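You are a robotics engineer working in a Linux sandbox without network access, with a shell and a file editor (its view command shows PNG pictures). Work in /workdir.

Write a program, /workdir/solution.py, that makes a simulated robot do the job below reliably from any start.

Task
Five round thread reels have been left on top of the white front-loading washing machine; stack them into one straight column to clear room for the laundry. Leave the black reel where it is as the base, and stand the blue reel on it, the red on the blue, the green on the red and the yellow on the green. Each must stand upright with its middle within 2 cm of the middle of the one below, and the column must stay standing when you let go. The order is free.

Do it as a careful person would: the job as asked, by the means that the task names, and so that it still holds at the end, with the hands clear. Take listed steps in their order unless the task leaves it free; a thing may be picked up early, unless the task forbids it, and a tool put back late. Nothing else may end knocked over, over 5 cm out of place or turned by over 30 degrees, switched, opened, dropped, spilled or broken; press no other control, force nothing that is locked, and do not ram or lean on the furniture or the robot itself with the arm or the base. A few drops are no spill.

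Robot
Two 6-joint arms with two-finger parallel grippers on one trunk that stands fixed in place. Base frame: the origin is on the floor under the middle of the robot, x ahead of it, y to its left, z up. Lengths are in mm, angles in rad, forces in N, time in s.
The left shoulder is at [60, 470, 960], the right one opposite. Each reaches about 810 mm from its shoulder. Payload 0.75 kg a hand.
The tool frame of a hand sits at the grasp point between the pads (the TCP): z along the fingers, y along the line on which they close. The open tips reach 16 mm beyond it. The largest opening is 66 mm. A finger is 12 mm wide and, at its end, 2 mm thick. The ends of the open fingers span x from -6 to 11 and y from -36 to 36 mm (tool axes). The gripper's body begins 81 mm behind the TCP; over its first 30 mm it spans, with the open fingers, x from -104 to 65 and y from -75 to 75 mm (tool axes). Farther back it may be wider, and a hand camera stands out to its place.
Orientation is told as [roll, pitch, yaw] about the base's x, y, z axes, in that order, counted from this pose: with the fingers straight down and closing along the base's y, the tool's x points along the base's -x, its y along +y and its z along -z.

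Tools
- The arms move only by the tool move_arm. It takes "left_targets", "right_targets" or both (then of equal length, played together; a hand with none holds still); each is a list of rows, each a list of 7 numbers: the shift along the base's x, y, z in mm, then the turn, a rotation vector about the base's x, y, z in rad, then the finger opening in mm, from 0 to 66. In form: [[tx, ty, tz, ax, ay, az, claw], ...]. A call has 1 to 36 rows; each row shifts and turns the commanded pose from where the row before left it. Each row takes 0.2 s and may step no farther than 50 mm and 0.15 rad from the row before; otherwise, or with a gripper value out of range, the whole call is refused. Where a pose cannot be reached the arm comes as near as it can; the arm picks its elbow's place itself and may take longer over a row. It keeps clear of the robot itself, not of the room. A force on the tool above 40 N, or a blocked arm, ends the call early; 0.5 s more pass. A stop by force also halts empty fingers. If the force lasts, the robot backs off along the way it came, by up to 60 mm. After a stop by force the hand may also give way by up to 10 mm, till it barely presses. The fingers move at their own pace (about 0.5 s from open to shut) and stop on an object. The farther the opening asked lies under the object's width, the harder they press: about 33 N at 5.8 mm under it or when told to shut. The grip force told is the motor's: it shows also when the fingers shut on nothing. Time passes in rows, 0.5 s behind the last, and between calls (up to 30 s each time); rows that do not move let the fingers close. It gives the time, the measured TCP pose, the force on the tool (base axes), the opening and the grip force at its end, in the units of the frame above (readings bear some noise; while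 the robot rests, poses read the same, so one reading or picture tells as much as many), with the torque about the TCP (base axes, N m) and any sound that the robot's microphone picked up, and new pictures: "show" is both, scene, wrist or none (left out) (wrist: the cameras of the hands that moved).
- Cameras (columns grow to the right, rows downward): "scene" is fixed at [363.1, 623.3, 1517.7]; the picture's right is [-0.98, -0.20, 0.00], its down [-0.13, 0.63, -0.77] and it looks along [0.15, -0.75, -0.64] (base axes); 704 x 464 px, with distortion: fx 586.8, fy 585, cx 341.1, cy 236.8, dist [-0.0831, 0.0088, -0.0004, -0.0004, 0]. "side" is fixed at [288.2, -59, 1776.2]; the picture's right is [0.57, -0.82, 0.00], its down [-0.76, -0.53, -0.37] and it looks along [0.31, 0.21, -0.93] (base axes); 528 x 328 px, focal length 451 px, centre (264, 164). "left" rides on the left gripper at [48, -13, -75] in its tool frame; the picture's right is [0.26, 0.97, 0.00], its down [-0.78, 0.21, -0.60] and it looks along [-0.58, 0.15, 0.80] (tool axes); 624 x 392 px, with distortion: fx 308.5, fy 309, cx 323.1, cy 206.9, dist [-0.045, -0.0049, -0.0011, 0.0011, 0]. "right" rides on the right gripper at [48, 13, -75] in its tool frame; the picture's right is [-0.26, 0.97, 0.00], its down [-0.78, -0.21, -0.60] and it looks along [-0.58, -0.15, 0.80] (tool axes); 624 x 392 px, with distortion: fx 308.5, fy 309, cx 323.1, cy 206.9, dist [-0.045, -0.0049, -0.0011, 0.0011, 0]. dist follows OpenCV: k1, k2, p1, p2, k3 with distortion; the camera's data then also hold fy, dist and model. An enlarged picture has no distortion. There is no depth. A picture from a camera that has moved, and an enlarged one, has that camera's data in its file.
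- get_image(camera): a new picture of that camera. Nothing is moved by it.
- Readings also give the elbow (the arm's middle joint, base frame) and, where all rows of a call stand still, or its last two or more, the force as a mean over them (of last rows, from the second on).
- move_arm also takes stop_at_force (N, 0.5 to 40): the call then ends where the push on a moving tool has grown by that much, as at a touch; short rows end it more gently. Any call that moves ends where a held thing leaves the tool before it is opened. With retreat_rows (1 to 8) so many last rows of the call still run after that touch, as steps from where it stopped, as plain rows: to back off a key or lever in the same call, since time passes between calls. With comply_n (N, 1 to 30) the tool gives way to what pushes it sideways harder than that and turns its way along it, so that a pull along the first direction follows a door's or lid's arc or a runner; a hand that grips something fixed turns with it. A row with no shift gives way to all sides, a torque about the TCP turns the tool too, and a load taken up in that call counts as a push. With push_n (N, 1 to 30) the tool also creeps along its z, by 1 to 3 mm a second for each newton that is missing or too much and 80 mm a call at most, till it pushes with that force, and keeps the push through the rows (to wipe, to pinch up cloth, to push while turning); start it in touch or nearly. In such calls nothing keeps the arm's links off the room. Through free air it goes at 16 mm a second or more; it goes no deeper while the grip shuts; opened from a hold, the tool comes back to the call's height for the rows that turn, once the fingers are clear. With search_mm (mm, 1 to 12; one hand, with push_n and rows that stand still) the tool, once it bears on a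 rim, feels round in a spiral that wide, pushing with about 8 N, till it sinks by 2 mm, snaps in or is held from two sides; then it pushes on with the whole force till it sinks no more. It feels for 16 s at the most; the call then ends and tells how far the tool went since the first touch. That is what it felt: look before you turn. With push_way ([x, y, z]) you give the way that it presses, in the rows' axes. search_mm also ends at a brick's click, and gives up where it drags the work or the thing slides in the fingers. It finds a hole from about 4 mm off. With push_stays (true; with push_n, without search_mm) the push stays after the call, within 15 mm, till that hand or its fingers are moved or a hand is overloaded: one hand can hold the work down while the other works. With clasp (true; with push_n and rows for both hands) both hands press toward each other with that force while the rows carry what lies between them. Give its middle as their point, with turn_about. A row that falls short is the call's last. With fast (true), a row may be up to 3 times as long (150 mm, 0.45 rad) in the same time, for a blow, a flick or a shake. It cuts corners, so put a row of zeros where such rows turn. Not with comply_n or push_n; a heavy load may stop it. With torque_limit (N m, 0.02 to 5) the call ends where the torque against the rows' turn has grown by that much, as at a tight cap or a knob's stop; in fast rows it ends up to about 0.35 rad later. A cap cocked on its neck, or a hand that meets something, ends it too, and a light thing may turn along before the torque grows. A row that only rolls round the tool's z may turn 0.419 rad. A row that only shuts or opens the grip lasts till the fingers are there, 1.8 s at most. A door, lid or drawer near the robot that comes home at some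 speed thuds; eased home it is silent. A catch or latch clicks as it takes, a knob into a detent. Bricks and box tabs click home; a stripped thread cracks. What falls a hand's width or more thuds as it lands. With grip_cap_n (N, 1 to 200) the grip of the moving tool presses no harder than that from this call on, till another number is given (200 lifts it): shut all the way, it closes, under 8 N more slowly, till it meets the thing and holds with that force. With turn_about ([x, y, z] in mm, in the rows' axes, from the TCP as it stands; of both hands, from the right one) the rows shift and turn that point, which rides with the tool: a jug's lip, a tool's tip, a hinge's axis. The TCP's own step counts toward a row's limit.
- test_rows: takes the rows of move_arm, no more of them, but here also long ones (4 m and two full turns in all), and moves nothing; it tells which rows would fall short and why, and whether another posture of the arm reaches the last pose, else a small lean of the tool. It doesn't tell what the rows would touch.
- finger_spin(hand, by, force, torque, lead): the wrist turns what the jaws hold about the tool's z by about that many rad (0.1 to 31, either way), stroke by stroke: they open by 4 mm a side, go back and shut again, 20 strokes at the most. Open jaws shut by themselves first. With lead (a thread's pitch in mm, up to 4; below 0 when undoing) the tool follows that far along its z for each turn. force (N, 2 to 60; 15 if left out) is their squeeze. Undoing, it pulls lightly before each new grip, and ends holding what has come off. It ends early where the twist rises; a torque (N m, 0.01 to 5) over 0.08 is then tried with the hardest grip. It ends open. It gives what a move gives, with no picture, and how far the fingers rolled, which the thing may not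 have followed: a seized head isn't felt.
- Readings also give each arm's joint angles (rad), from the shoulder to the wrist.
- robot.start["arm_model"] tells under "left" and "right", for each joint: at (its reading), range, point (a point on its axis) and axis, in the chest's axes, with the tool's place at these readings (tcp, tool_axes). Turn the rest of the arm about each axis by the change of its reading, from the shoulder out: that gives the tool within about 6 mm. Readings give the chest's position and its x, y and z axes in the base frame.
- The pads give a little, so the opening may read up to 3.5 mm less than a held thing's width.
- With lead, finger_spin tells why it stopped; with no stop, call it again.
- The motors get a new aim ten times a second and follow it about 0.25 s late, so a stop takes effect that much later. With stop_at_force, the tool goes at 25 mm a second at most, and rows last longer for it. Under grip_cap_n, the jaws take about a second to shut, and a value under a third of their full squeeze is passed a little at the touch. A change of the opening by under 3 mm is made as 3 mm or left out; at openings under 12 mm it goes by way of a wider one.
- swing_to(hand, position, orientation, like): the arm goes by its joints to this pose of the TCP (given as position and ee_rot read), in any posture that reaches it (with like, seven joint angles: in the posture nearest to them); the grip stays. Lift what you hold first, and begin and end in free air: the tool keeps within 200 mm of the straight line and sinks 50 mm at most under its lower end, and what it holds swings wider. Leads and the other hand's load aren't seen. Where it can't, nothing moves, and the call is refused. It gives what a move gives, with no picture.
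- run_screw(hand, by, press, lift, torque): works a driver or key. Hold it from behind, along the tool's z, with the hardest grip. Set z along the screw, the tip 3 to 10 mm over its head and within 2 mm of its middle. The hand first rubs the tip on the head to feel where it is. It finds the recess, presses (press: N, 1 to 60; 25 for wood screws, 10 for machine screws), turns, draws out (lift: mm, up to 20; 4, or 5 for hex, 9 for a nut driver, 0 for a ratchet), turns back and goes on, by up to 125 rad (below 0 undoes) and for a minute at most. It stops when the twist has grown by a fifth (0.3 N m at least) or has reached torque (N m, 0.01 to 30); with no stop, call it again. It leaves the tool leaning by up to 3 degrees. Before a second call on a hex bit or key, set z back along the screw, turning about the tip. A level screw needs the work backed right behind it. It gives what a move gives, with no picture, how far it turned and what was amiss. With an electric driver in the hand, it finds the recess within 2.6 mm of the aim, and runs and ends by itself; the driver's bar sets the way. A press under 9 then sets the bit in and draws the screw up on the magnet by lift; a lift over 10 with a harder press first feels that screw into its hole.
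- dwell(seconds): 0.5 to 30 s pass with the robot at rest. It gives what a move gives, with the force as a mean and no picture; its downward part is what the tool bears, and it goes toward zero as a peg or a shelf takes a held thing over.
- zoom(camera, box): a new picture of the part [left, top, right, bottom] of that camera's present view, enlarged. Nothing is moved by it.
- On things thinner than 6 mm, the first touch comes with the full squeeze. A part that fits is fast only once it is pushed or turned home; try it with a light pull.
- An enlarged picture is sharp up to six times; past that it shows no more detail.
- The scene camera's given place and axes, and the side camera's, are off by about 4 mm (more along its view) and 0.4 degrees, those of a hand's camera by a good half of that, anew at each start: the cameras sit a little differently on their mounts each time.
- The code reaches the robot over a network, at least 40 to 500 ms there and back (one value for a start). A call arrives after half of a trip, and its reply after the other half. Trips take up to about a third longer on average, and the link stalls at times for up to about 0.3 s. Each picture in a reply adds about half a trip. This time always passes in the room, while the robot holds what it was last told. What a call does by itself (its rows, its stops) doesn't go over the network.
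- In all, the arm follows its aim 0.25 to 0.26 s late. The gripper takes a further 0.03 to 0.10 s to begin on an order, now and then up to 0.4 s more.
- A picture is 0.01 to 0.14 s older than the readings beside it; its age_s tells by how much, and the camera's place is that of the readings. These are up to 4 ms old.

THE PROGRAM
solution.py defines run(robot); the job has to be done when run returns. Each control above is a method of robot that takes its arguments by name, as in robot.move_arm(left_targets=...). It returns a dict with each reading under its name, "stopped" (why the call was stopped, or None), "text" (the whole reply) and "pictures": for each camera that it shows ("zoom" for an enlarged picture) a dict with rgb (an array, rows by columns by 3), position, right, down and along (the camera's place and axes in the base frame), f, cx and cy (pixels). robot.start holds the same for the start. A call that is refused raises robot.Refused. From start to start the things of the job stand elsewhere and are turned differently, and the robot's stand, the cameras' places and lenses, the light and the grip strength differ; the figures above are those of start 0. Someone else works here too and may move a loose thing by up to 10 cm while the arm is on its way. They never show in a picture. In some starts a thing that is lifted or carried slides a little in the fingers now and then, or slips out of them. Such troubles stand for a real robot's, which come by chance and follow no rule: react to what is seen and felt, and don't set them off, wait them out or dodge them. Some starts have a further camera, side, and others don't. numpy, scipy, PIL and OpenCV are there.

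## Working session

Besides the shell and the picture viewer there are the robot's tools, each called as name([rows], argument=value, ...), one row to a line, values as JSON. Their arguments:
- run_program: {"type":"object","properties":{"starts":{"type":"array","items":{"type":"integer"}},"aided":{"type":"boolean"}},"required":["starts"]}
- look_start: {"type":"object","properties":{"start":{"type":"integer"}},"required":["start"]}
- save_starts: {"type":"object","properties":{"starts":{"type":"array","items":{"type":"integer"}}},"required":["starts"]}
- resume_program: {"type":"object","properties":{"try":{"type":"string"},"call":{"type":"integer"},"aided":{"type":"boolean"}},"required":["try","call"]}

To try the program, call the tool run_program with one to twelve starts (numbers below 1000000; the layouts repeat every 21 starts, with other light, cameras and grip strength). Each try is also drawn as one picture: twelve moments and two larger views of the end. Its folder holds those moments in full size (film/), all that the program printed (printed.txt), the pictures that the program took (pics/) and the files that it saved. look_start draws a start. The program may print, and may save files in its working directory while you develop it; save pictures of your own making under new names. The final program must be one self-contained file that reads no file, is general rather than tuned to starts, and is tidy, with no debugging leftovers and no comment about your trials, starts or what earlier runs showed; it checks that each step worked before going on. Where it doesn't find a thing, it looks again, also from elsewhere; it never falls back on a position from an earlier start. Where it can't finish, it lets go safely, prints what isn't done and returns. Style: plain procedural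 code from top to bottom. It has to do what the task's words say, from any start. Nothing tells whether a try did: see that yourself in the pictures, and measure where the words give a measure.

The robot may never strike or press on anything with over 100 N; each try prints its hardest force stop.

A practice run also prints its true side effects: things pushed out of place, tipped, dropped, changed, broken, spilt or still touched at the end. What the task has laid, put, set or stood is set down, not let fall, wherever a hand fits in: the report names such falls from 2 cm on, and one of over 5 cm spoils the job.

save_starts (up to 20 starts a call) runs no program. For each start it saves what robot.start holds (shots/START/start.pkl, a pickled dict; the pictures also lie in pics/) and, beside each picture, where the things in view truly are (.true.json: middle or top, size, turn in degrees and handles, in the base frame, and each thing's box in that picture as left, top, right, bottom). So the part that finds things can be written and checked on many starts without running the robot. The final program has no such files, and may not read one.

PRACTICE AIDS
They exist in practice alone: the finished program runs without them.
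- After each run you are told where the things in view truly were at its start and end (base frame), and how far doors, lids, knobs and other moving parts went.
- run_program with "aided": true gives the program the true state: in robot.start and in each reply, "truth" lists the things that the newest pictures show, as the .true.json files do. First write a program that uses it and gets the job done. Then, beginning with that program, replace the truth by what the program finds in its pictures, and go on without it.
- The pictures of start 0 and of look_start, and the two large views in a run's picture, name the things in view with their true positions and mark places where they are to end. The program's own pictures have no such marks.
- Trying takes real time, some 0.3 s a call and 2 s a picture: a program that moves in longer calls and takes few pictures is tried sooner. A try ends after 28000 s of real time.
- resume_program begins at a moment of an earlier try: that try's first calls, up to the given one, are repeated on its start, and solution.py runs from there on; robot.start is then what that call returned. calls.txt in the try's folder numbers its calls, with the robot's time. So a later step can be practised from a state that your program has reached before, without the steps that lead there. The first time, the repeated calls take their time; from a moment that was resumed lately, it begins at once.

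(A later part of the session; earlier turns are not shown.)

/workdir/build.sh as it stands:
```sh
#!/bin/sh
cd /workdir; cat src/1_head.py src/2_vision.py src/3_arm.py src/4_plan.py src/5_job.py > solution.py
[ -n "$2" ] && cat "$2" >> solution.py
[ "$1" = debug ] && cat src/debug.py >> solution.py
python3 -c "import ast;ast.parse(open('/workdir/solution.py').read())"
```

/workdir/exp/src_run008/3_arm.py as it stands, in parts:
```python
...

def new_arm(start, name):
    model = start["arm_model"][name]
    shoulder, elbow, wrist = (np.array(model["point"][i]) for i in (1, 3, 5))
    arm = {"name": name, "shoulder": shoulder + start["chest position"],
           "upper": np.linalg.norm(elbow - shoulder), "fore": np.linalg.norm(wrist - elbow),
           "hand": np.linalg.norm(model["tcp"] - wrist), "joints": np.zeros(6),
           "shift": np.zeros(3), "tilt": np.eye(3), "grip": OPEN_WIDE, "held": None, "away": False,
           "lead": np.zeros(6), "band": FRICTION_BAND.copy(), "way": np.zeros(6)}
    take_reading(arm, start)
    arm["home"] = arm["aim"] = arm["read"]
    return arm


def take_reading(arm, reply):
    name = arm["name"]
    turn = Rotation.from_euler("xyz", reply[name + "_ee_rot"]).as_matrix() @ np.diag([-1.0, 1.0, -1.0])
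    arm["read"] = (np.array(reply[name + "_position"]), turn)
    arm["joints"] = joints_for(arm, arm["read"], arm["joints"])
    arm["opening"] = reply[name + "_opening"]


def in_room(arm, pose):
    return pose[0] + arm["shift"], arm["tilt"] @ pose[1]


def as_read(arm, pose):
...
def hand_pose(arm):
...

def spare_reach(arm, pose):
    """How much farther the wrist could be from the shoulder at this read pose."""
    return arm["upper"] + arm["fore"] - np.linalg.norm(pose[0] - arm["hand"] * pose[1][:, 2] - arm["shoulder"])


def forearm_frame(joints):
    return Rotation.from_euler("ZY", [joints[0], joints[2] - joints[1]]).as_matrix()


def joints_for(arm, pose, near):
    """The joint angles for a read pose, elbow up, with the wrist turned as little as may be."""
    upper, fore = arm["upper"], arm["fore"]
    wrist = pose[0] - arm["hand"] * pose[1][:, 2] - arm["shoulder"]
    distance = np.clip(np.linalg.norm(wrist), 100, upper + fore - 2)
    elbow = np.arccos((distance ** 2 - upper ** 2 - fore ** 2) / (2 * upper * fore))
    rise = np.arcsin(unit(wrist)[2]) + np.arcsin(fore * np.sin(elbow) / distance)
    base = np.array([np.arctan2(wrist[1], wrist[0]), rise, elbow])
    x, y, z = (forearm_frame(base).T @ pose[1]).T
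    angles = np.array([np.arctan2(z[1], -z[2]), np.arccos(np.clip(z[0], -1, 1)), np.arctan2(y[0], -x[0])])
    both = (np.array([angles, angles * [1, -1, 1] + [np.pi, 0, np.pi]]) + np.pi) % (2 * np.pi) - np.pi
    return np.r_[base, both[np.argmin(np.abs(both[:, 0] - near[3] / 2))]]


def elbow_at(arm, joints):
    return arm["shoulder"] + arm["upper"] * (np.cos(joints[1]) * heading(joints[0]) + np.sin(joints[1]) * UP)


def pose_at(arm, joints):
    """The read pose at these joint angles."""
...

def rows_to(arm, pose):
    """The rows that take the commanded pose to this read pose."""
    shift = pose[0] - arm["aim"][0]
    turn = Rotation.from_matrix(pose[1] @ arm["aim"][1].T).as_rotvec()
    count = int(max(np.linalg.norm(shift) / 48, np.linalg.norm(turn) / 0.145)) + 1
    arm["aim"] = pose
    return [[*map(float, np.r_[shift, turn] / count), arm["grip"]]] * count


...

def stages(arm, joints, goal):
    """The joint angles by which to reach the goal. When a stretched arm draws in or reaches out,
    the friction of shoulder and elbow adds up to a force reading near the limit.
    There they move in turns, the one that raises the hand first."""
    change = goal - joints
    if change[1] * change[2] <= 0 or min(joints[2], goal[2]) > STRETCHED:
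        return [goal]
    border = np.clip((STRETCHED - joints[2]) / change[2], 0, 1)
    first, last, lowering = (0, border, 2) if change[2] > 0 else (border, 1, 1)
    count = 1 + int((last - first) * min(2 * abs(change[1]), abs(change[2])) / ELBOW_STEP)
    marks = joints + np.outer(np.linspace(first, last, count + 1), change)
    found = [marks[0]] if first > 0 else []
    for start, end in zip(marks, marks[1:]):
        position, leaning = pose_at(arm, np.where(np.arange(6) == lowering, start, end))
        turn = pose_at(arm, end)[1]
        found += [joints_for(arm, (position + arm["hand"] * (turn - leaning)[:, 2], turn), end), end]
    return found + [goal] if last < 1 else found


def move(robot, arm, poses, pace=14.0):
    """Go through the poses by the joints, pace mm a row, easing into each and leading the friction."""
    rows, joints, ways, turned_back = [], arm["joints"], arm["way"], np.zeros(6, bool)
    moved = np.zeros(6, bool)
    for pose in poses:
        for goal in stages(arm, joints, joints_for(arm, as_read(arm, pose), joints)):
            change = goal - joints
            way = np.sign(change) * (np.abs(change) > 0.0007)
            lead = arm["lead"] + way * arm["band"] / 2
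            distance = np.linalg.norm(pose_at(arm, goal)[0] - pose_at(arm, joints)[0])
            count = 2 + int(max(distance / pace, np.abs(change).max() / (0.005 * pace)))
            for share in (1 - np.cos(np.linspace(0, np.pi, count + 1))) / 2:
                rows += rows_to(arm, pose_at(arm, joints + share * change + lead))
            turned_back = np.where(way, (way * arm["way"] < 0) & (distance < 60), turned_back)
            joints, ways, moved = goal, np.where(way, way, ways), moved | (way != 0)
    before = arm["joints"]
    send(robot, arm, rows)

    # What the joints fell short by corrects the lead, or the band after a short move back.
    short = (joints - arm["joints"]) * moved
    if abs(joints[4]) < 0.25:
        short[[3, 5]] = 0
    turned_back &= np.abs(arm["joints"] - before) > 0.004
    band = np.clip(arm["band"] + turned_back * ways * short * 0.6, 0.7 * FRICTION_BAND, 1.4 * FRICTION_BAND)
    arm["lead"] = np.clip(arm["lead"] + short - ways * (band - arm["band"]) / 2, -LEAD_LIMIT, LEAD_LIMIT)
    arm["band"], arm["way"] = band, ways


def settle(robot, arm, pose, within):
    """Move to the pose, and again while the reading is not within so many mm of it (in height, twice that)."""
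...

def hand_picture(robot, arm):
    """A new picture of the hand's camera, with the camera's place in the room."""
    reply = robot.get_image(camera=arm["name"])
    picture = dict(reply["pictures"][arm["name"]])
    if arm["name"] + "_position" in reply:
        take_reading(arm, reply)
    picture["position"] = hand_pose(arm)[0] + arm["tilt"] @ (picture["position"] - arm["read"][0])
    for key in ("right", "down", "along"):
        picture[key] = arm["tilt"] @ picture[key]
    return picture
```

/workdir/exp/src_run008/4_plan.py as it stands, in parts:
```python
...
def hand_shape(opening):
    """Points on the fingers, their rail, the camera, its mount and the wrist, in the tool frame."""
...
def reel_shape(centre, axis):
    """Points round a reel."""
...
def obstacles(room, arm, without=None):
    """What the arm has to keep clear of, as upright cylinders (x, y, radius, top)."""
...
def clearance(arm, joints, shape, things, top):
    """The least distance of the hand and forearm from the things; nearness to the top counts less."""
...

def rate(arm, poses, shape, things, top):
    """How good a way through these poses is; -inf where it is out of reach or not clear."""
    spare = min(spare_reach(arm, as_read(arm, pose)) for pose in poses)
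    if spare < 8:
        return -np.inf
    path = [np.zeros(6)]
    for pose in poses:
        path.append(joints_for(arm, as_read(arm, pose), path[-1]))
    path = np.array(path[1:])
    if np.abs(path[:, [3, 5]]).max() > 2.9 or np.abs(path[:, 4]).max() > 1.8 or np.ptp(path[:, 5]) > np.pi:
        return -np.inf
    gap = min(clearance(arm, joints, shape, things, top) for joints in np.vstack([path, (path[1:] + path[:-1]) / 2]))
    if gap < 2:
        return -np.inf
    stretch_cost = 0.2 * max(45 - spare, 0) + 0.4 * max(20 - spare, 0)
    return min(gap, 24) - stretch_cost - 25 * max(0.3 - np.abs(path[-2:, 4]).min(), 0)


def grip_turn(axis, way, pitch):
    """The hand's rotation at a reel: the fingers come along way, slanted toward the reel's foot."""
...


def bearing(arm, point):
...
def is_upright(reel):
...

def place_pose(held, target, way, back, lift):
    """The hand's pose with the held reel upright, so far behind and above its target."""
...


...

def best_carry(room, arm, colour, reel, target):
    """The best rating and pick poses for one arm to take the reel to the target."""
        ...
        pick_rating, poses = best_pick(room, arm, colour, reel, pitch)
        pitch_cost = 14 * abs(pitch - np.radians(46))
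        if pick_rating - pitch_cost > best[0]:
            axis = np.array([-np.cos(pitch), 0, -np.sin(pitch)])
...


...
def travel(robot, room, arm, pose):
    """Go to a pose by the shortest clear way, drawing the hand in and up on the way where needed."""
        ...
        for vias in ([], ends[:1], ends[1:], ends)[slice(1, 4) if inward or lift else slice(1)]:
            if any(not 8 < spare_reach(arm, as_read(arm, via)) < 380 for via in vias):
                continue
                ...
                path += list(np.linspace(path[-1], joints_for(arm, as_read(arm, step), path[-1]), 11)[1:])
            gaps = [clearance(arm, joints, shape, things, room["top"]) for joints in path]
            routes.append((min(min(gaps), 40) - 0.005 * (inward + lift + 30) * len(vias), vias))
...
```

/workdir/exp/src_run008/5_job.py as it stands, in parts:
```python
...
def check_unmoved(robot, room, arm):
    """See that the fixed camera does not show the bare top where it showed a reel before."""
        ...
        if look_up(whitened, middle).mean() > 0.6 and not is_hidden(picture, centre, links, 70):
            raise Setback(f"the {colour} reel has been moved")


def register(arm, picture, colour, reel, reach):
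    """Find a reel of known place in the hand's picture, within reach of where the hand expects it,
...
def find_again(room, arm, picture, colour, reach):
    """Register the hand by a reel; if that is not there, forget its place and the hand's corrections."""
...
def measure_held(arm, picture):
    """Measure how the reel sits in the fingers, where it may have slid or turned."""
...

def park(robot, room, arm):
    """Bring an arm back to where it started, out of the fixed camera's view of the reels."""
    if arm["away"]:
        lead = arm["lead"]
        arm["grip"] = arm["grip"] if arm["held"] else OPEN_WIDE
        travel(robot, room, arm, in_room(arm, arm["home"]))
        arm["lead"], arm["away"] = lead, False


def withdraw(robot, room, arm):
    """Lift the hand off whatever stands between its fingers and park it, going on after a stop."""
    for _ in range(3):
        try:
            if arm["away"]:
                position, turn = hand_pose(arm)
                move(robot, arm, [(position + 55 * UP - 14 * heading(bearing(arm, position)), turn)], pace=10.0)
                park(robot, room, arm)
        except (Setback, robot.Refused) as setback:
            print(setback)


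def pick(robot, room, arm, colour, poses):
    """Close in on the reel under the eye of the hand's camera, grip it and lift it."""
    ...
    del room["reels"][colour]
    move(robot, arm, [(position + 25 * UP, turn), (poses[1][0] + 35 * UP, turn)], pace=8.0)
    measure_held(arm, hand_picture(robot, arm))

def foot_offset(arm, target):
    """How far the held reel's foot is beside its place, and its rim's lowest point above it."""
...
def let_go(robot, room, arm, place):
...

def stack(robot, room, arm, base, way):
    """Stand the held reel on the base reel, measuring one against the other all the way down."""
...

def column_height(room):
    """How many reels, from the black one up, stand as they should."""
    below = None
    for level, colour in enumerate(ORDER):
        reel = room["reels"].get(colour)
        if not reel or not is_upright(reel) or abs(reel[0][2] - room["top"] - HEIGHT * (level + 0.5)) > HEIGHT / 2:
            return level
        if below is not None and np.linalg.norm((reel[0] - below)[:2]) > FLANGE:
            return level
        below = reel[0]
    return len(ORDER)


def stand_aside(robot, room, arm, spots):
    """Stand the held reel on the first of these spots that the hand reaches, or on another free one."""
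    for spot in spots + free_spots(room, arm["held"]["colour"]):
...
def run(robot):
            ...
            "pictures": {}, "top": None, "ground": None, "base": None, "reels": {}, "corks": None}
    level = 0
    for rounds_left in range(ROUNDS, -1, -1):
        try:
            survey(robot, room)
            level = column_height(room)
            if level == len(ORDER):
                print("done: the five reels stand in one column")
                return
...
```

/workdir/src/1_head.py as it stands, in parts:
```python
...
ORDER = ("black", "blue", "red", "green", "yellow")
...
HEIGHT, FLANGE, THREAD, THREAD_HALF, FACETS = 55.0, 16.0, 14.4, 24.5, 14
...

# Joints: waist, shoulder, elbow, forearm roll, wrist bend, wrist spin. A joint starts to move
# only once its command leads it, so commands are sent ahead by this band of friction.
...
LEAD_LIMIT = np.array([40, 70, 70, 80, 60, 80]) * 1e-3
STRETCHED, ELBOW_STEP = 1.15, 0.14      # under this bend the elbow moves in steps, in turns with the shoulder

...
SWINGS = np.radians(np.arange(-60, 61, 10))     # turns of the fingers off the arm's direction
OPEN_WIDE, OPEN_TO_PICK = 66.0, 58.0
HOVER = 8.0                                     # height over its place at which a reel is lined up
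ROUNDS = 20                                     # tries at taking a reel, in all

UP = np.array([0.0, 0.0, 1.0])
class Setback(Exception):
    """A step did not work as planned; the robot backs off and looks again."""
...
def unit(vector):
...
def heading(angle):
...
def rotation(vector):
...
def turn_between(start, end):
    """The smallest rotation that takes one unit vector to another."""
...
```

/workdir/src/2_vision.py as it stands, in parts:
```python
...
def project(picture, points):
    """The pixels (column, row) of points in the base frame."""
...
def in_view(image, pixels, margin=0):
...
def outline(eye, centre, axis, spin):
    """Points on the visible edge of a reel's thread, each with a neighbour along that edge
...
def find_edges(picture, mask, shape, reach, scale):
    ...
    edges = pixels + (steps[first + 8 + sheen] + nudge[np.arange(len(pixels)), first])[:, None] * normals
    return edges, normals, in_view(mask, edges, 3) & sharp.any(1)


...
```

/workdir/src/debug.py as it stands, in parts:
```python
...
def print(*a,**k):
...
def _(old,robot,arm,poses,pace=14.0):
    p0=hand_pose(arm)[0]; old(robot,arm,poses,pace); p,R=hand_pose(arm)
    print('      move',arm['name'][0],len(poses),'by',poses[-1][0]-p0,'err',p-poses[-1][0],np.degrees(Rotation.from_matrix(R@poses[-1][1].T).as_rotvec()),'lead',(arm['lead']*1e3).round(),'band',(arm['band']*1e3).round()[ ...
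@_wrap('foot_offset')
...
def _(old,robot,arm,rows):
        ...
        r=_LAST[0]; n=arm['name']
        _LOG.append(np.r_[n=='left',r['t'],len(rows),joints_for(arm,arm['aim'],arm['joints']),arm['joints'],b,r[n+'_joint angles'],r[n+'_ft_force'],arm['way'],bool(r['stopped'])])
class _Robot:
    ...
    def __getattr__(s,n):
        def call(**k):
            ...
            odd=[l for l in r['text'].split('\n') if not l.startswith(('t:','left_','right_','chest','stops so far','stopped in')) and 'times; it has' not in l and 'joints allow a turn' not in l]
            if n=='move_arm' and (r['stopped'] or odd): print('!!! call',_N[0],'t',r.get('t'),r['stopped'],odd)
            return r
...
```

```bash
cd /workdir && python3 - <<'E'
def sub(path,old,new,count=1):
    s=open(path).read(); assert s.count(old)>=1,(path,old); open(path,'w').write(s.replace(old,new) if count==0 else s.replace(old,new,count))
def between(path,a,b,new):
    s=open(path).read(); i=s.index(a); j=s.index(b,i) if b else len(s); open(path,'w').write(s[:i]+new+s[j:])

between('src/1_head.py','# Joints: waist','STRETCHED,','''# Joints: waist, shoulder, elbow, forearm roll, wrist bend, wrist spin. A joint rests off its command
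# by its sag and trails it by its friction, so commands are sent ahead by as much.
SAG = np.array([0, 23, -4, 0, -2, 0]) * 1e-3
FRICTION = np.array([1.2, 17, 4, 2, 3.5, 1]) * 1e-3
LEAD_LIMIT = np.array([12, 45, 28, 20, 20, 20]) * 1e-3
JOINTS_LOW = np.array([-2.9, 0.19, 0.22, -2.9, 0.16, -2.9])     # clear of the stops and of a straight elbow or wrist
JOINTS_HIGH = np.array([2.9, 3.0, 2.6, 2.9, 2.15, 2.9])
''')
sub('src/1_head.py',"OPEN_WIDE, OPEN_TO_PICK = 66.0, 58.0\n","OPEN_WIDE, OPEN_TO_PICK = 66.0, 58.0\nHAND_CAMERA = np.array([48.0, 0.0, -75.0])      # its place in the tool frame, seen from the side\n")

sub('src/2_vision.py',"    return edges, normals, in_view(mask, edges, 3) & sharp.any(1)\n",
"    has_colour = (coloured > 0.5).any(1).mean() > 0.1\n    return edges, normals, in_view(mask, edges, 3) & sharp.any(1) & has_colour\n")

A='src/3_arm.py'
between(A,'def new_arm','def in_room','''def new_arm(start, name):
    model = start["arm_model"][name]
    shoulder, elbow, wrist = (np.array(model["point"][i]) for i in (1, 3, 5))
    arm = {"name": name, "shoulder": shoulder + start["chest position"],
           "upper": np.linalg.norm(elbow - shoulder), "fore": np.linalg.norm(wrist - elbow),
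           "hand": np.linalg.norm(model["tcp"] - wrist), "shift": np.zeros(3), "tilt": np.eye(3),
           "grip": OPEN_WIDE, "held": None, "away": False, "way": np.zeros(6)}
    take_reading(arm, start)
    arm["home"], arm["aim"] = arm["read"], pose_at(arm, arm["joints"] + SAG / 2)
    return arm


def take_reading(arm, reply):
    name = arm["name"]
    turn = Rotation.from_euler("xyz", reply[name + "_ee_rot"]).as_matrix() @ np.diag([-1.0, 1.0, -1.0])
    arm["read"] = (np.array(reply[name + "_position"]), turn)
    arm["joints"] = joints_for(arm, arm["read"])
    arm["opening"] = reply[name + "_opening"]


''')
between(A,'def spare_reach','def forearm_frame','''def wrist_from_shoulder(arm, pose):
    return pose[0] - arm["hand"] * pose[1][:, 2] - arm["shoulder"]


''')
between(A,'def joints_for','def elbow_at','''def joints_for(arm, pose):
    """The joint angles for a read pose, elbow up, with the wrist always bent the same way."""
    upper, fore, wrist = arm["upper"], arm["fore"], wrist_from_shoulder(arm, pose)
    distance = np.clip(np.linalg.norm(wrist), 100, upper + fore - 2)
    elbow = np.arccos((distance ** 2 - upper ** 2 - fore ** 2) / (2 * upper * fore))
    rise = np.arcsin(unit(wrist)[2]) + np.arcsin(fore * np.sin(elbow) / distance)
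    base = np.array([np.arctan2(wrist[1], wrist[0]), rise, elbow])
    x, y, z = (forearm_frame(base).T @ pose[1]).T
    return np.r_[base, np.arctan2(z[1], -z[2]), np.arccos(np.clip(z[0], -1, 1)), np.arctan2(y[0], -x[0])]


def joint_margin(joints):
    """How far the joints are from the ends of their safe ranges."""
    return min((joints - JOINTS_LOW).min(), (JOINTS_HIGH - joints).min())


''')
between(A,'def rows_to','def stages','''def raised_pose(arm, height):
    """The hand's pose so much higher, and drawn back so far that the arm is stretched no more than now."""
    position, turn = hand_pose(arm)
    outward, along = wrist_from_shoulder(arm, arm["read"]), np.cross(turn[:, 1], UP)
    return position + height * (UP - np.clip(outward[2] / (outward @ along), -0.6, 0.6) * along), turn


def check_motion(arm, reply):
    """See that a motion ran through and that a held reel is still there."""
    take_reading(arm, reply)
    trouble = reply["stopped"] or ("out of reach" in reply["text"] and "out of reach")
    if trouble:
        arm["aim"], arm["way"] = pose_at(arm, arm["joints"] + SAG), np.zeros(6)
    if arm["held"] and arm["opening"] < THREAD:
        colour, arm["held"] = arm["held"]["colour"], None
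        raise Setback(f"the {colour} reel slipped out of the fingers")
    if trouble:
        raise Setback(f"the {arm['name']} arm was stopped: {trouble}")


def send(robot, arm, aims):
    """Take the commanded pose through these read poses, in a row each where the step allows it."""
    rows = []
    for start, end in zip([arm["aim"]] + aims, aims):
        shift, turn = end[0] - start[0], Rotation.from_matrix(end[1] @ start[1].T).as_rotvec()
        count = int(max(np.linalg.norm(shift) / 48, np.linalg.norm(turn) / 0.145)) + 1
        rows += [[*map(float, np.r_[shift, turn] / count), arm["grip"]]] * count
    arm["aim"], arm["away"] = aims[-1], True
    for first in range(0, len(rows), 36):
        check_motion(arm, robot.move_arm(**{arm["name"] + "_targets": rows[first:first + 36]}))


def swing_home(robot, arm):
    """Swing from near the home pose into it, which sets the commanded pose to a known one."""
    position, orientation, like = ([float(value) for value in robot.start[arm["name"] + key]]
                                   for key in ("_position", "_ee_rot", "_joint angles"))
    try:
        reply = robot.swing_to(hand=arm["name"], position=position, orientation=orientation, like=like)
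    except robot.Refused:
        return
    arm["aim"], arm["way"] = arm["home"], np.zeros(6)
    check_motion(arm, reply)


def set_grip(robot, arm, opening):
    arm["grip"] = float(opening)
    send(robot, arm, [arm["aim"]] * 2)


''')
sub(A,"turn), end), end]","turn)), end]")
between(A,'def move(','def hand_picture','''def move(robot, arm, poses, pace=14.0):
    """Go through the poses by the joints, pace mm a row, easing into each and leading sag and friction.
    A joint that goes on a little the same way keeps the lead that it has."""
    aims, joints = [], arm["joints"]
    lead = np.clip(joints_for(arm, arm["aim"]) - joints, SAG - LEAD_LIMIT, SAG + LEAD_LIMIT)
    for pose in poses:
        for goal in stages(arm, joints, joints_for(arm, as_read(arm, pose))):
            change = goal - joints
            way = np.sign(change) * (np.abs(change) > 0.0007)
            lead = np.where((way * arm["way"] > 0) & (np.abs(change) < 0.05), lead, SAG + way * FRICTION)
            distance = np.linalg.norm(pose_at(arm, goal)[0] - pose_at(arm, joints)[0])
            count = 2 + int(max(distance / pace, np.abs(change).max() / (0.005 * pace)))
            shares = (1 - np.cos(np.linspace(0, np.pi, count + 1))) / 2
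            aims += [pose_at(arm, joints + share * change + lead) for share in shares]
            joints, arm["way"] = goal, way
    send(robot, arm, aims)


def settle(robot, arm, pose, within):
    """Move to the pose, and again while the reading is not within so many mm of it (in height, twice that)."""
    if joint_margin(joints_for(arm, as_read(arm, pose))) < 0:
        raise Setback(f"the {arm['name']} arm does not reach that pose")
    for _ in range(4):
        move(robot, arm, [pose], pace=8.0)
        if np.linalg.norm((hand_pose(arm)[0] - pose[0]) * [1, 1, 0.5]) < within:
            return


''')

P='src/4_plan.py'
between(P,'def rate(','def grip_turn','''def rate(arm, poses, shape, things, top):
    """How good a way through these poses is; -inf where it is out of reach or not clear."""
    path = np.array([joints_for(arm, as_read(arm, pose)) for pose in poses])
    if joint_margin(path) < 0.1 or np.ptp(path[:, [3, 5]], axis=0).max() > 2.0:
        return -np.inf
    gap = min(clearance(arm, joints, shape, things, top) for joints in np.vstack([path, (path[1:] + path[:-1]) / 2]))
    if gap < 2:
        return -np.inf
    elbow, bend = path[:, [2, 4]].min(0)
    return min(gap, 24) - 16 * max(0.8 - elbow, 0) - 22 * max(0.5 - elbow, 0) - 25 * max(0.45 - bend, 0)


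''')
between(P,'def place_pose(','def best_carry','''def place_pose(held, target, way, lift, back=0.0, left=0.0):
    """The hand's pose with the held reel upright, so far above, behind and to the left of its target."""
    turn = grip_turn(UP, way, np.arcsin(-held["axis"][2]))
    turn = turn_between(turn @ held["axis"], UP) @ turn
    return target - turn @ held["centre"] + lift * UP - back * way + left * np.cross(UP, way), turn


def place_poses(arm, held, target, way):
    """Two poses from which the hand's camera sees the reel below past the held one, and the way on to the target."""
    pitch, left = np.arcsin(-held["axis"][2]), 40 if arm["name"] == "right" else -40
    look_pitch = np.clip(pitch, np.radians(40), np.radians(50))
    position, turn = place_pose(held, target, way, 42 + 200 * (look_pitch - np.radians(40)), 100, left)
    camera = turn @ (HAND_CAMERA - held["centre"])
    lift = np.clip((50 - camera @ way) * np.tan(pitch - 0.3) - camera[2] - HEIGHT / 2, -12, 30)
    return [(position, rotation((look_pitch - pitch) * np.cross(UP, way)) @ turn),
            place_pose(held, target, way, lift, 50, left), place_pose(held, target, way, 26, 50, left),
            place_pose(held, target, way, 20), place_pose(held, target, way, HOVER)]


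def best_place(room, arm, held, target):
    """The best rating and direction of approach for standing the held reel at the target."""
    things = obstacles(room, arm, held["colour"])
    things = things[np.linalg.norm(things[:, :2] - target[:2], axis=1) > 20]
    shape = np.vstack([hand_shape(OPEN_TO_PICK), reel_shape(held["centre"], held["axis"])])
    first = 0 if target[2] > room["top"] + HEIGHT else 3
    options = [(heading(bearing(arm, target) + swing), 3 * abs(swing)) for swing in SWINGS]
    return max(((rate(arm, place_poses(arm, held, target, way)[first:], shape, things, room["top"]) - cost, way)
                for way, cost in options), key=lambda option: option[0])


''')
sub(P,"        pitch_cost = 14 * abs(pitch - np.radians(46))\n","        pitch_cost = 14 * abs(pitch - np.radians(46)) + 30 * max(np.radians(30) - pitch, 0)\n")
between(P,"            if any(not 8 < spare_reach","            gaps = [","""            goals = [joints_for(arm, as_read(arm, step)) for step in vias + [pose]]
            if any(joint_margin(joints) < 0.1 for joints in goals[:-1]):
                continue
            path = [arm["joints"]]
            for joints in goals:
                path += list(np.linspace(path[-1], joints, 11)[1:])
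""")

J='src/5_job.py'
between(J,'def park(','def pick(','''def park(robot, room, arm):
    """Bring an arm back to where it started, out of the fixed camera's view of the reels."""
    if arm["away"]:
        arm["grip"] = arm["grip"] if arm["held"] else OPEN_WIDE
        travel(robot, room, arm, in_room(arm, arm["home"]))
        swing_home(robot, arm)
        arm["away"] = False


def withdraw(robot, room, arm):
    """Lift the hand off whatever stands between its fingers and park it, going on after a stop."""
    for _ in range(3):
        try:
            if arm["away"]:
                move(robot, arm, [raised_pose(arm, 55)], pace=10.0)
                park(robot, room, arm)
        except Setback as setback:
            print(setback)


''')
sub(J,"[(position + 25 * UP, turn), (poses[1][0] + 35 * UP, turn)]","[raised_pose(arm, 25), (poses[1][0] + 35 * UP, turn)]")
between(J,'def stack(','def column_height','''def lower(robot, arm, distance):
    """Lower the hand gently, and tell whether it sank."""
    position, turn = hand_pose(arm)
    move(robot, arm, [(position - distance * UP, turn)], pace=1.5)
    return position[2] - hand_pose(arm)[0][2] > 0.8


def measure_both(robot, room, arm, base, reach):
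    """Measure the held reel and the base reel in one picture. From close by the base may be out of view."""
    picture, reel = hand_picture(robot, arm), room["reels"][base]
    measure_held(arm, picture)
    shown = in_view(picture["rgb"], project(picture, outline(picture["position"], *reel, 0)[0]), 3).mean()
    if reach > HOVER or shown > 0.42:
        find_again(room, arm, picture, base, reach)
        return True
    return shown > 0.28 and register(arm, picture, base, reel, reach)


def stack(robot, room, arm, base, way):
    """Stand the held reel on the base reel, a little toward the column's axis, measuring one against the other."""
    held, below = arm["held"], room["reels"][base][0]
    target = below + HEIGHT * UP + (room["base"] - below) * [0.4, 0.4, 0]
    travel(robot, room, arm, place_poses(arm, held, target, way)[0])
    measure_both(robot, room, arm, base, 40)
    for step, reach in ((0, 14), (1, 12)):
        settle(robot, arm, place_poses(arm, held, target, way)[step], 3.0)
        measure_both(robot, room, arm, base, reach)
        check_unmoved(robot, room, arm)
    for pose in place_poses(arm, held, target, way)[2:]:
        settle(robot, arm, pose, 2.0)
    stalls = 0
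    for allowed in np.linspace(3.5, 7, 16):
        seen = measure_both(robot, room, arm, base, 7)
        beside, gap = foot_offset(arm, target)
        touches = (seen and gap < (2.5 if stalls else 0.7)) or (stalls >= 2 and gap < 7)
        if touches and beside < allowed:
            let_go(robot, room, arm, target)
            return
        if gap < -9:
            break
        if beside > (allowed - 1 if gap > 4.5 else allowed):
            if gap < 4.5:
                move(robot, arm, [raised_pose(arm, HOVER + 2)], pace=4.0)
            settle(robot, arm, place_pose(held, target, way, HOVER), 1.2)
            stalls = 0
        else:
            stalls = 0 if lower(robot, arm, max(gap - (3 if seen else 5), 2.5)) else stalls + 1
    raise Setback(f"the {held['colour']} reel could not be lined up with the {base} one")


def set_down(robot, room, arm, spot, way):
    """Stand the held reel on the top, lowering it till the hand sinks no more."""
    held = arm["held"]
    travel(robot, room, arm, place_pose(held, spot, way, 70, 25))
    for lift in (24, 12):
        measure_held(arm, hand_picture(robot, arm))
        settle(robot, arm, place_pose(held, spot, way, lift), 2.0)
    stalls = 0
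    for _ in range(18):
        stalls = 0 if lower(robot, arm, 2.5) else stalls + 1
        if stalls == 2:
            let_go(robot, room, arm, spot)
            return
    raise Setback("the top was not felt under the reel")


''')
between(J,'def column_height','def stand_aside','''def column_height(room):
    """How many reels, from the black one up, stand as they should. One well off the middle is to be
    set again, unless it already bears another."""
    centres = [room["reels"][colour][0] for colour in itertools.takewhile(
        lambda colour: colour in room["reels"] and is_upright(room["reels"][colour]), ORDER)]
    offsets = []
    for level, centre in enumerate(centres):
        offset = np.linalg.norm((centre - centres[max(level - 1, 0)])[:2])
        if offset > 19 or abs(centre[2] - room["top"] - HEIGHT * (level + 0.5)) > HEIGHT / 2:
            break
        offsets.append(offset)
    return len(offsets) - bool(offsets and offsets[-1] > 11)


''')
sub(J,'''            raise Setback(f"the {colour} reel has been moved")''','''            arm["shift"] = np.zeros(3)
            raise Setback(f"the {colour} reel has been moved")''')
sub(J,"        except (Setback, robot.Refused) as setback:","        except Setback as setback:")
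sub(J,'''    level = 0
    for rounds_left in range(ROUNDS, -1, -1):
        try:
            survey''','''    level = 0
    for rounds_left in range(ROUNDS, -1, -1):
        try:
            if rounds_left == ROUNDS:
                for arm in arms:
                    swing_home(robot, arm)
            survey''')

Dg='src/debug.py'
sub(Dg,"""'lead',(arm['lead']*1e3).round(),'band',(arm['band']*1e3).round()[[0,1,2,4]],'q',arm['joints'][2:]""","""'lag',((joints_for(arm,arm['aim'])-arm['joints'])*1e3).round(),'q',arm['joints'][1:]""")
sub(Dg,"joints_for(arm,arm['aim'],arm['joints'])","joints_for(arm,arm['aim'])")
sub(Dg,"if n=='move_arm' and (r['stopped']","if n in ('move_arm','swing_to') and (r['stopped']")
E
./build.sh && grep -n "spare_reach\|rows_to\|\"lead\"" solution.py; sed -i "s/,UP) for n in ORDER},/,UP) for n in ORDER},'base':T['black'],/" /tmp/p.py; python3 /tmp/p.py
```

```text
[-0.87, 1.281, 1.219, -0.0, 1.647, -0.868] [0.869, 0.094, 0.0, 1.415, 0.0, 1.646, 0.867] [0. 0. 0.] 2.220446049250313e-16 305.82051925925447 300.0417804239936 199.71725013127934
[1.051, 1.087, 0.85, -0.001, 1.819, 1.05] [1.051, 0.288, 0.0, 1.047, 0.0, 1.819, 1.049] [-0.  0.  0.] 1.5417354892743873e-16 305.85055174055185 299.98548298209363 199.71514714713052
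0  b:l p45 s-30 r24 | r:l p40 s0 r17 | g:l p35 s-30 r24 | y:r p35 s30 r24 ->[525. 105.] y:l p30 s20 r24 | 5s
1  b:l p45 s-30 r24 | r:l p40 s10 r20 | g:l p35 s-30 r24 | y:r p40 s-0 r18 ->[570. -45.] y:l p30 s20 r22 | 4s
2  b:l p45 s-30 r24 | r:l p45 s-0 r23 | g:l p45 s-10 r24 | y:r p45 s-0 r21 ->[525.  30.] y:l p35 s30 r24 | 5s
3  b:l p45 s-30 r24 | r:r p45 s20 r12 | g:l p45 s-20 r24 | y:r p30 s20 r24 | 1s
4  b:l p45 s-30 r24 | r:r p40 s-40 r24 | g:l p45 s-20 r24 | y:r p30 s-30 r24 | 1s
5  b:r p45 s20 r24 | r:r p45 s-30 r24 | g:l p30 s-30 r24 | y:r p45 s30 r24 | 5s
6  b:r p40 s-20 r24 | r:r p35 s-30 r24 | g:l p30 s-20 r23 | y:r p25 s-20 r24 | 5s
7  b:l p40 s-30 r24 | r:r p35 s-50 r24 | g:l p30 s-30 r24 | y:r p25 s20 r24 | 5s
8  b:r p45 s0 r22 | r:r p45 s-30 r24 | g:l p40 s-10 r20 ->[540.  60.] g:r p40 s-10 r21 | y:r p30 s-30 r24 | 5s
9  b:r p45 s0 r21 | r:r p45 s-30 r24 | g:l p45 s-10 r24 ->[540.   0.] g:r p45 s-20 r24 | y:r p40 s20 r24 | 5s
10  b:l p45 s-30 r24 | r:r p45 s-30 r24 ->[555.   0.] r:l p45 s10 r24 | g:l p40 s-40 r17 | y:r p45 s-0 r24 ->[555.   0.] y:l p40 s20 r24 | 9s
11  b:l p45 s-30 r24 | r:l p45 s-0 r23 | g:l p45 s-20 r24 | y:r p40 s-20 r23 ->[510. 105.] y:l p35 s-30 r24 | 5s
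12  b:l p45 s-30 r24 | r:r p55 s10 r24 ->[525. -15.] r:l p45 s10 r24 | g:l p40 s-20 r24 | y:r p50 s-0 r24 ->[525. -15.] y:l p35 s20 r23 | 9s
13  b:r p35 s10 r17 | r:r p55 s20 r24 | g:l p45 s-10 r24 ->[525.   0.] g:r p45 s-20 r24 | y:r p45 s20 r24 | 5s
14  b:l p45 s-30 r24 ->[540.   0.] b:r p50 s0 r24 | r:r p55 s10 r23 | g:l p45 s-10 r24 ->[540.   0.] g:r p45 s-10 r24 | y:r p30 s40 r14 | 13s
15  b:r p45 s-0 r24 | r:r p45 s-60 r24 | g:l p45 s0 r23 ->[540.   0.] g:r p40 s-20 r24 | y:r p35 s30 r24 | 5s
16  b:r p50 s0 r24 | r:r p45 s-30 r24 | g:r p40 s-10 r19 | y:r p45 s30 r24 | 2s
17  b:l p45 s-30 r24 | r:l p40 s0 r18 | g:l p40 s-20 r24 | y:r p50 s0 r24 ->[540. -45.] y:l p35 s20 r24 | 5s
18  b:r p45 s0 r24 | r:r p45 s-50 r24 | g:l p35 s-30 r24 | y:r p35 s-30 r24 | 2s
19  b:l p45 s-30 r24 | r:r p35 s-30 r24 | g:l p35 s-30 r24 | y:r p30 s-30 r24 | 1s
20  b:l p45 s-30 r24 ->[570.  45.] b:r p35 s-20 r21 | r:r p50 s10 r21 ->[570.   0.] r:r p30 s-30 r24 | g:l p45 s0 r20 ->[570.  45.] g:r p30 s-20 r23 | y:r p20 s20 r15 | 11s
```

```bash
cd /workdir && python3 - <<'E'
def sub(path,old,new,count=1):
    s=open(path).read(); assert s.count(old)>=1,(path,old); open(path,'w').write(s.replace(old,new) if count==0 else s.replace(old,new,count))
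sub('src/3_arm.py','''    arm["aim"], arm["away"] = aims[-1], True
    for first in range(0, len(rows), 36):
        check_motion(arm, robot.move_arm(**{arm["name"] + "_targets": rows[first:first + 36]}))
''','''    for first in range(0, len(rows), 36):
        reply = robot.move_arm(**{arm["name"] + "_targets": rows[first:first + 36]})
        arm["aim"], arm["away"] = aims[-1], True
        check_motion(arm, reply)
''')
sub('src/5_job.py',"        except Setback as setback:","        except (Setback, robot.Refused) as setback:",0)
E
./build.sh debug
```

```text
(no output)
```

run_program(starts=[1,14,20])

```text
start 1: the program ran to its end; ended at 1030 s after 481 calls; force stops 0; side effects: none; picture: runs/010_start1/film.png
truly, at the start (base frame, mm): thread reel middle [540.0, 211.0, 877.0], turned -92.0 degrees; thread reel middle [603.0, 50.0, 877.0], turned 122.0 degrees; thread reel middle [559.0, -60.0, 877.0], turned -93.0 degrees; thread reel middle [652.0, 199.0, 877.0], turned 152.0 degrees; thread reel middle [664.0, -45.0, 877.0], turned 5.0 degrees; cork middle [480.0, -130.0, 865.0], turned -90.0 degrees; washing machine program dial middle [372.0, -25.0, 776.0], turned to 0.0 degrees (shut 0.0, open 315.0); washing machine power button middle [380.0, -180.0, 760.0], slid to -0.0 (shut 0.0, open 2.0); washing machine start button middle [380.0, -285.0, 760.0], slid to -0.0 (shut 0.0, open 2.0); washing machine soap drawer middle [463.0, 155.0, 770.0], slid to 0.0 (shut 0.0, open 200.0)
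truly, at the end (base frame, mm): thread reel middle [601.0, 51.0, 932.0], turned -73.0 degrees; thread reel middle [602.0, 52.0, 877.0], turned 123.0 degrees; thread reel middle [600.0, 51.0, 987.0], turned -97.0 degrees; thread reel middle [603.0, 49.0, 1042.0], turned 120.0 degrees; thread reel middle [559.0, -57.0, 877.0], turned -35.0 degrees; cork middle [480.0, -130.0, 865.0], turned -90.0 degrees; washing machine program dial middle [372.0, -25.0, 776.0], turned to 0.0 degrees (shut 0.0, open 315.0); washing machine power button middle [380.0, -180.0, 760.0], slid to -0.0 (shut 0.0, open 2.0); washing machine start button middle [380.0, -285.0, 760.0], slid to -0.0 (shut 0.0, open 2.0); washing machine soap drawer middle [463.0, 155.0, 770.0], slid to 0.0 (shut 0.0, open 200.0)
truly, parts that move: washing machine program dial turns from 0 (shut) to 315 (open) degrees: 0 at the start, 0 to 0 on the way, 0 at the end; washing machine power button slides from 0 (shut) to 2 (open) mm: -0 at the start, -0 to -0 on the way, -0 at the end; washing machine start button slides from 0 (shut) to 2 (open) mm: -0 at the start, -0 to -0 on the way, -0 at the end; washing machine soap drawer slides from 0 (shut) to 200 (open) mm: 0 at the start, 0 to 0 on the way, 0 at the end; spin dryer lid turns from 0 (shut) to 92 (open) degrees: -0 at the start, -0 to -0 on the way, -0 at the end; spin dryer lock lever turns from 0 (shut) to 60 (open) degrees: -0 at the start, -0 to -0 on the way, -0 at the end; spin dryer power switch turns from 0 (shut) to 60 (open) degrees: -0 at the start, -0 to -0 on the way, -0 at the end
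the left arm does not reach that pose
the green reel is not where it was
the green reel is not where it was
the green reel is not where it was
the green reel is not where it was
the green reel is not where it was
the green reel is not where it was
the green reel is not where it was
the green reel is not where it was
the green reel is not where it was
the green reel is not where it was
the green reel is not where it was
the green reel is not where it was
the green reel is not where it was
the green reel is not where it was
not done; these reels are not in the column: yellow

start 14: the program ran to its end; ended at 679 s after 364 calls; force stops 0; side effects: reel3 tipped; reel13 tipped; picture: runs/010_start14/film.png
truly, at the start (base frame, mm): thread reel middle [535.0, 143.0, 877.0], turned -48.0 degrees; thread reel middle [599.0, -97.0, 877.0], turned -9.0 degrees; thread reel middle [525.0, -164.0, 877.0], turned -137.0 degrees; thread reel middle [659.0, 135.0, 877.0], turned -11.0 degrees; thread reel middle [664.0, -128.0, 877.0], turned 58.0 degrees; cork middle [480.0, -214.0, 865.0], turned -90.0 degrees; washing machine program dial middle [372.0, -25.0, 776.0], turned to 0.0 degrees (shut 0.0, open 315.0); washing machine power button middle [380.0, -180.0, 760.0], slid to -0.0 (shut 0.0, open 2.0)
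truly, at the end (base frame, mm): thread reel middle [598.0, -97.0, 932.0], turned 103.0 degrees; thread reel middle [599.0, -97.0, 877.0], turned -9.0 degrees; thread reel middle [600.0, -99.0, 987.0], turned -156.0 degrees; thread reel middle [595.0, 15.0, 866.0], turned 133.0 degrees; thread reel middle [664.0, -128.0, 877.0], turned 58.0 degrees; cork middle [480.0, -214.0, 865.0], turned -90.0 degrees; washing machine program dial middle [372.0, -25.0, 776.0], turned to 0.0 degrees (shut 0.0, open 315.0); washing machine power button middle [380.0, -180.0, 760.0], slid to -0.0 (shut 0.0, open 2.0); washing machine soap drawer middle [463.0, 156.0, 770.0], slid to 0.0 (shut 0.0, open 200.0)
truly, parts that move: washing machine program dial turns from 0 (shut) to 315 (open) degrees: 0 at the start, 0 to 0 on the way, 0 at the end; washing machine power button slides from 0 (shut) to 2 (open) mm: -0 at the start, -0 to -0 on the way, -0 at the end; washing machine soap drawer slides from 0 (shut) to 200 (open) mm: 0 at the start, 0 to 0 on the way, 0 at the end; spin dryer lid turns from 0 (shut) to 92 (open) degrees: -0 at the start, -0 to -0 on the way, -0 at the end; spin dryer power switch turns from 0 (shut) to 60 (open) degrees: -0 at the start, -0 to -0 on the way, -0 at the end; spin dryer lock lever turns from 0 (shut) to 60 (open) degrees: -0 at the start, -0 to -0 on the way, -0 at the end
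the fingers did not close on the green reel
the fingers did not close on the green reel
no clear grasp reaches the green reel
no clear grasp reaches the green reel
no clear grasp reaches the green reel
no clear grasp reaches the green reel
no clear grasp reaches the green reel
no clear grasp reaches the green reel
no clear grasp reaches the green reel
no clear grasp reaches the green reel
no clear grasp reaches the green reel
no clear grasp reaches the green reel
no clear grasp reaches the green reel
no clear grasp reaches the green reel
no clear grasp reaches the green reel
no clear grasp reaches the green reel
not done; these reels are not in the column: green, yellow

start 20: the program ran to its end; ended at 838 s after 422 calls; force stops 0; side effects: none; picture: runs/010_start20/film.png
truly, at the start (base frame, mm): thread reel middle [562.0, 168.0, 877.0], turned -173.0 degrees; thread reel middle [642.0, -32.0, 877.0], turned 107.0 degrees; thread reel middle [574.0, -97.0, 877.0], turned 49.0 degrees; thread reel middle [709.0, 159.0, 877.0], turned -85.0 degrees; thread reel middle [690.0, -83.0, 877.0], turned 2.0 degrees; cork middle [530.0, -148.0, 865.0], turned -90.0 degrees; washing machine program dial middle [422.0, 25.0, 776.0], turned to 0.0 degrees (shut 0.0, open 315.0); washing machine power button middle [430.0, -130.0, 760.0], slid to -0.0 (shut 0.0, open 2.0); washing machine soap drawer middle [513.0, 206.0, 770.0], slid to 0.0 (shut 0.0, open 200.0); washing machine start button middle [430.0, -235.0, 760.0], slid to -0.0 (shut 0.0, open 2.0)
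truly, at the end (base frame, mm): thread reel middle [646.0, -30.0, 932.0], turned -171.0 degrees; thread reel middle [642.0, -32.0, 877.0], turned 107.0 degrees; thread reel middle [645.0, -29.0, 987.0], turned 40.0 degrees; thread reel middle [649.0, -29.0, 1042.0], turned -101.0 degrees; thread reel middle [690.0, -83.0, 877.0], turned 2.0 degrees; cork middle [530.0, -148.0, 865.0], turned -90.0 degrees; washing machine program dial middle [422.0, 25.0, 776.0], turned to 0.0 degrees (shut 0.0, open 315.0); washing machine power button middle [430.0, -130.0, 760.0], slid to -0.0 (shut 0.0, open 2.0); washing machine soap drawer middle [513.0, 206.0, 770.0], slid to 0.0 (shut 0.0, open 200.0); washing machine start button middle [430.0, -235.0, 760.0], slid to -0.0 (shut 0.0, open 2.0)
truly, parts that move: washing machine program dial turns from 0 (shut) to 315 (open) degrees: 0 at the start, 0 to 0 on the way, 0 at the end; washing machine power button slides from 0 (shut) to 2 (open) mm: -0 at the start, -0 to -0 on the way, -0 at the end; washing machine soap drawer slides from 0 (shut) to 200 (open) mm: 0 at the start, 0 to 0 on the way, 0 at the end; washing machine start button slides from 0 (shut) to 2 (open) mm: -0 at the start, -0 to -0 on the way, -0 at the end
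the black reel is not where it was
the blue reel is not where it was
no clear grasp reaches the yellow reel
no clear grasp reaches the yellow reel
no clear grasp reaches the yellow reel
no clear grasp reaches the yellow reel
no clear grasp reaches the yellow reel
no clear grasp reaches the yellow reel
no clear grasp reaches the yellow reel
no clear grasp reaches the yellow reel
no clear grasp reaches the yellow reel
no clear grasp reaches the yellow reel
no clear grasp reaches the yellow reel
no clear grasp reaches the yellow reel
not done; these reels are not in the column: yellow
```

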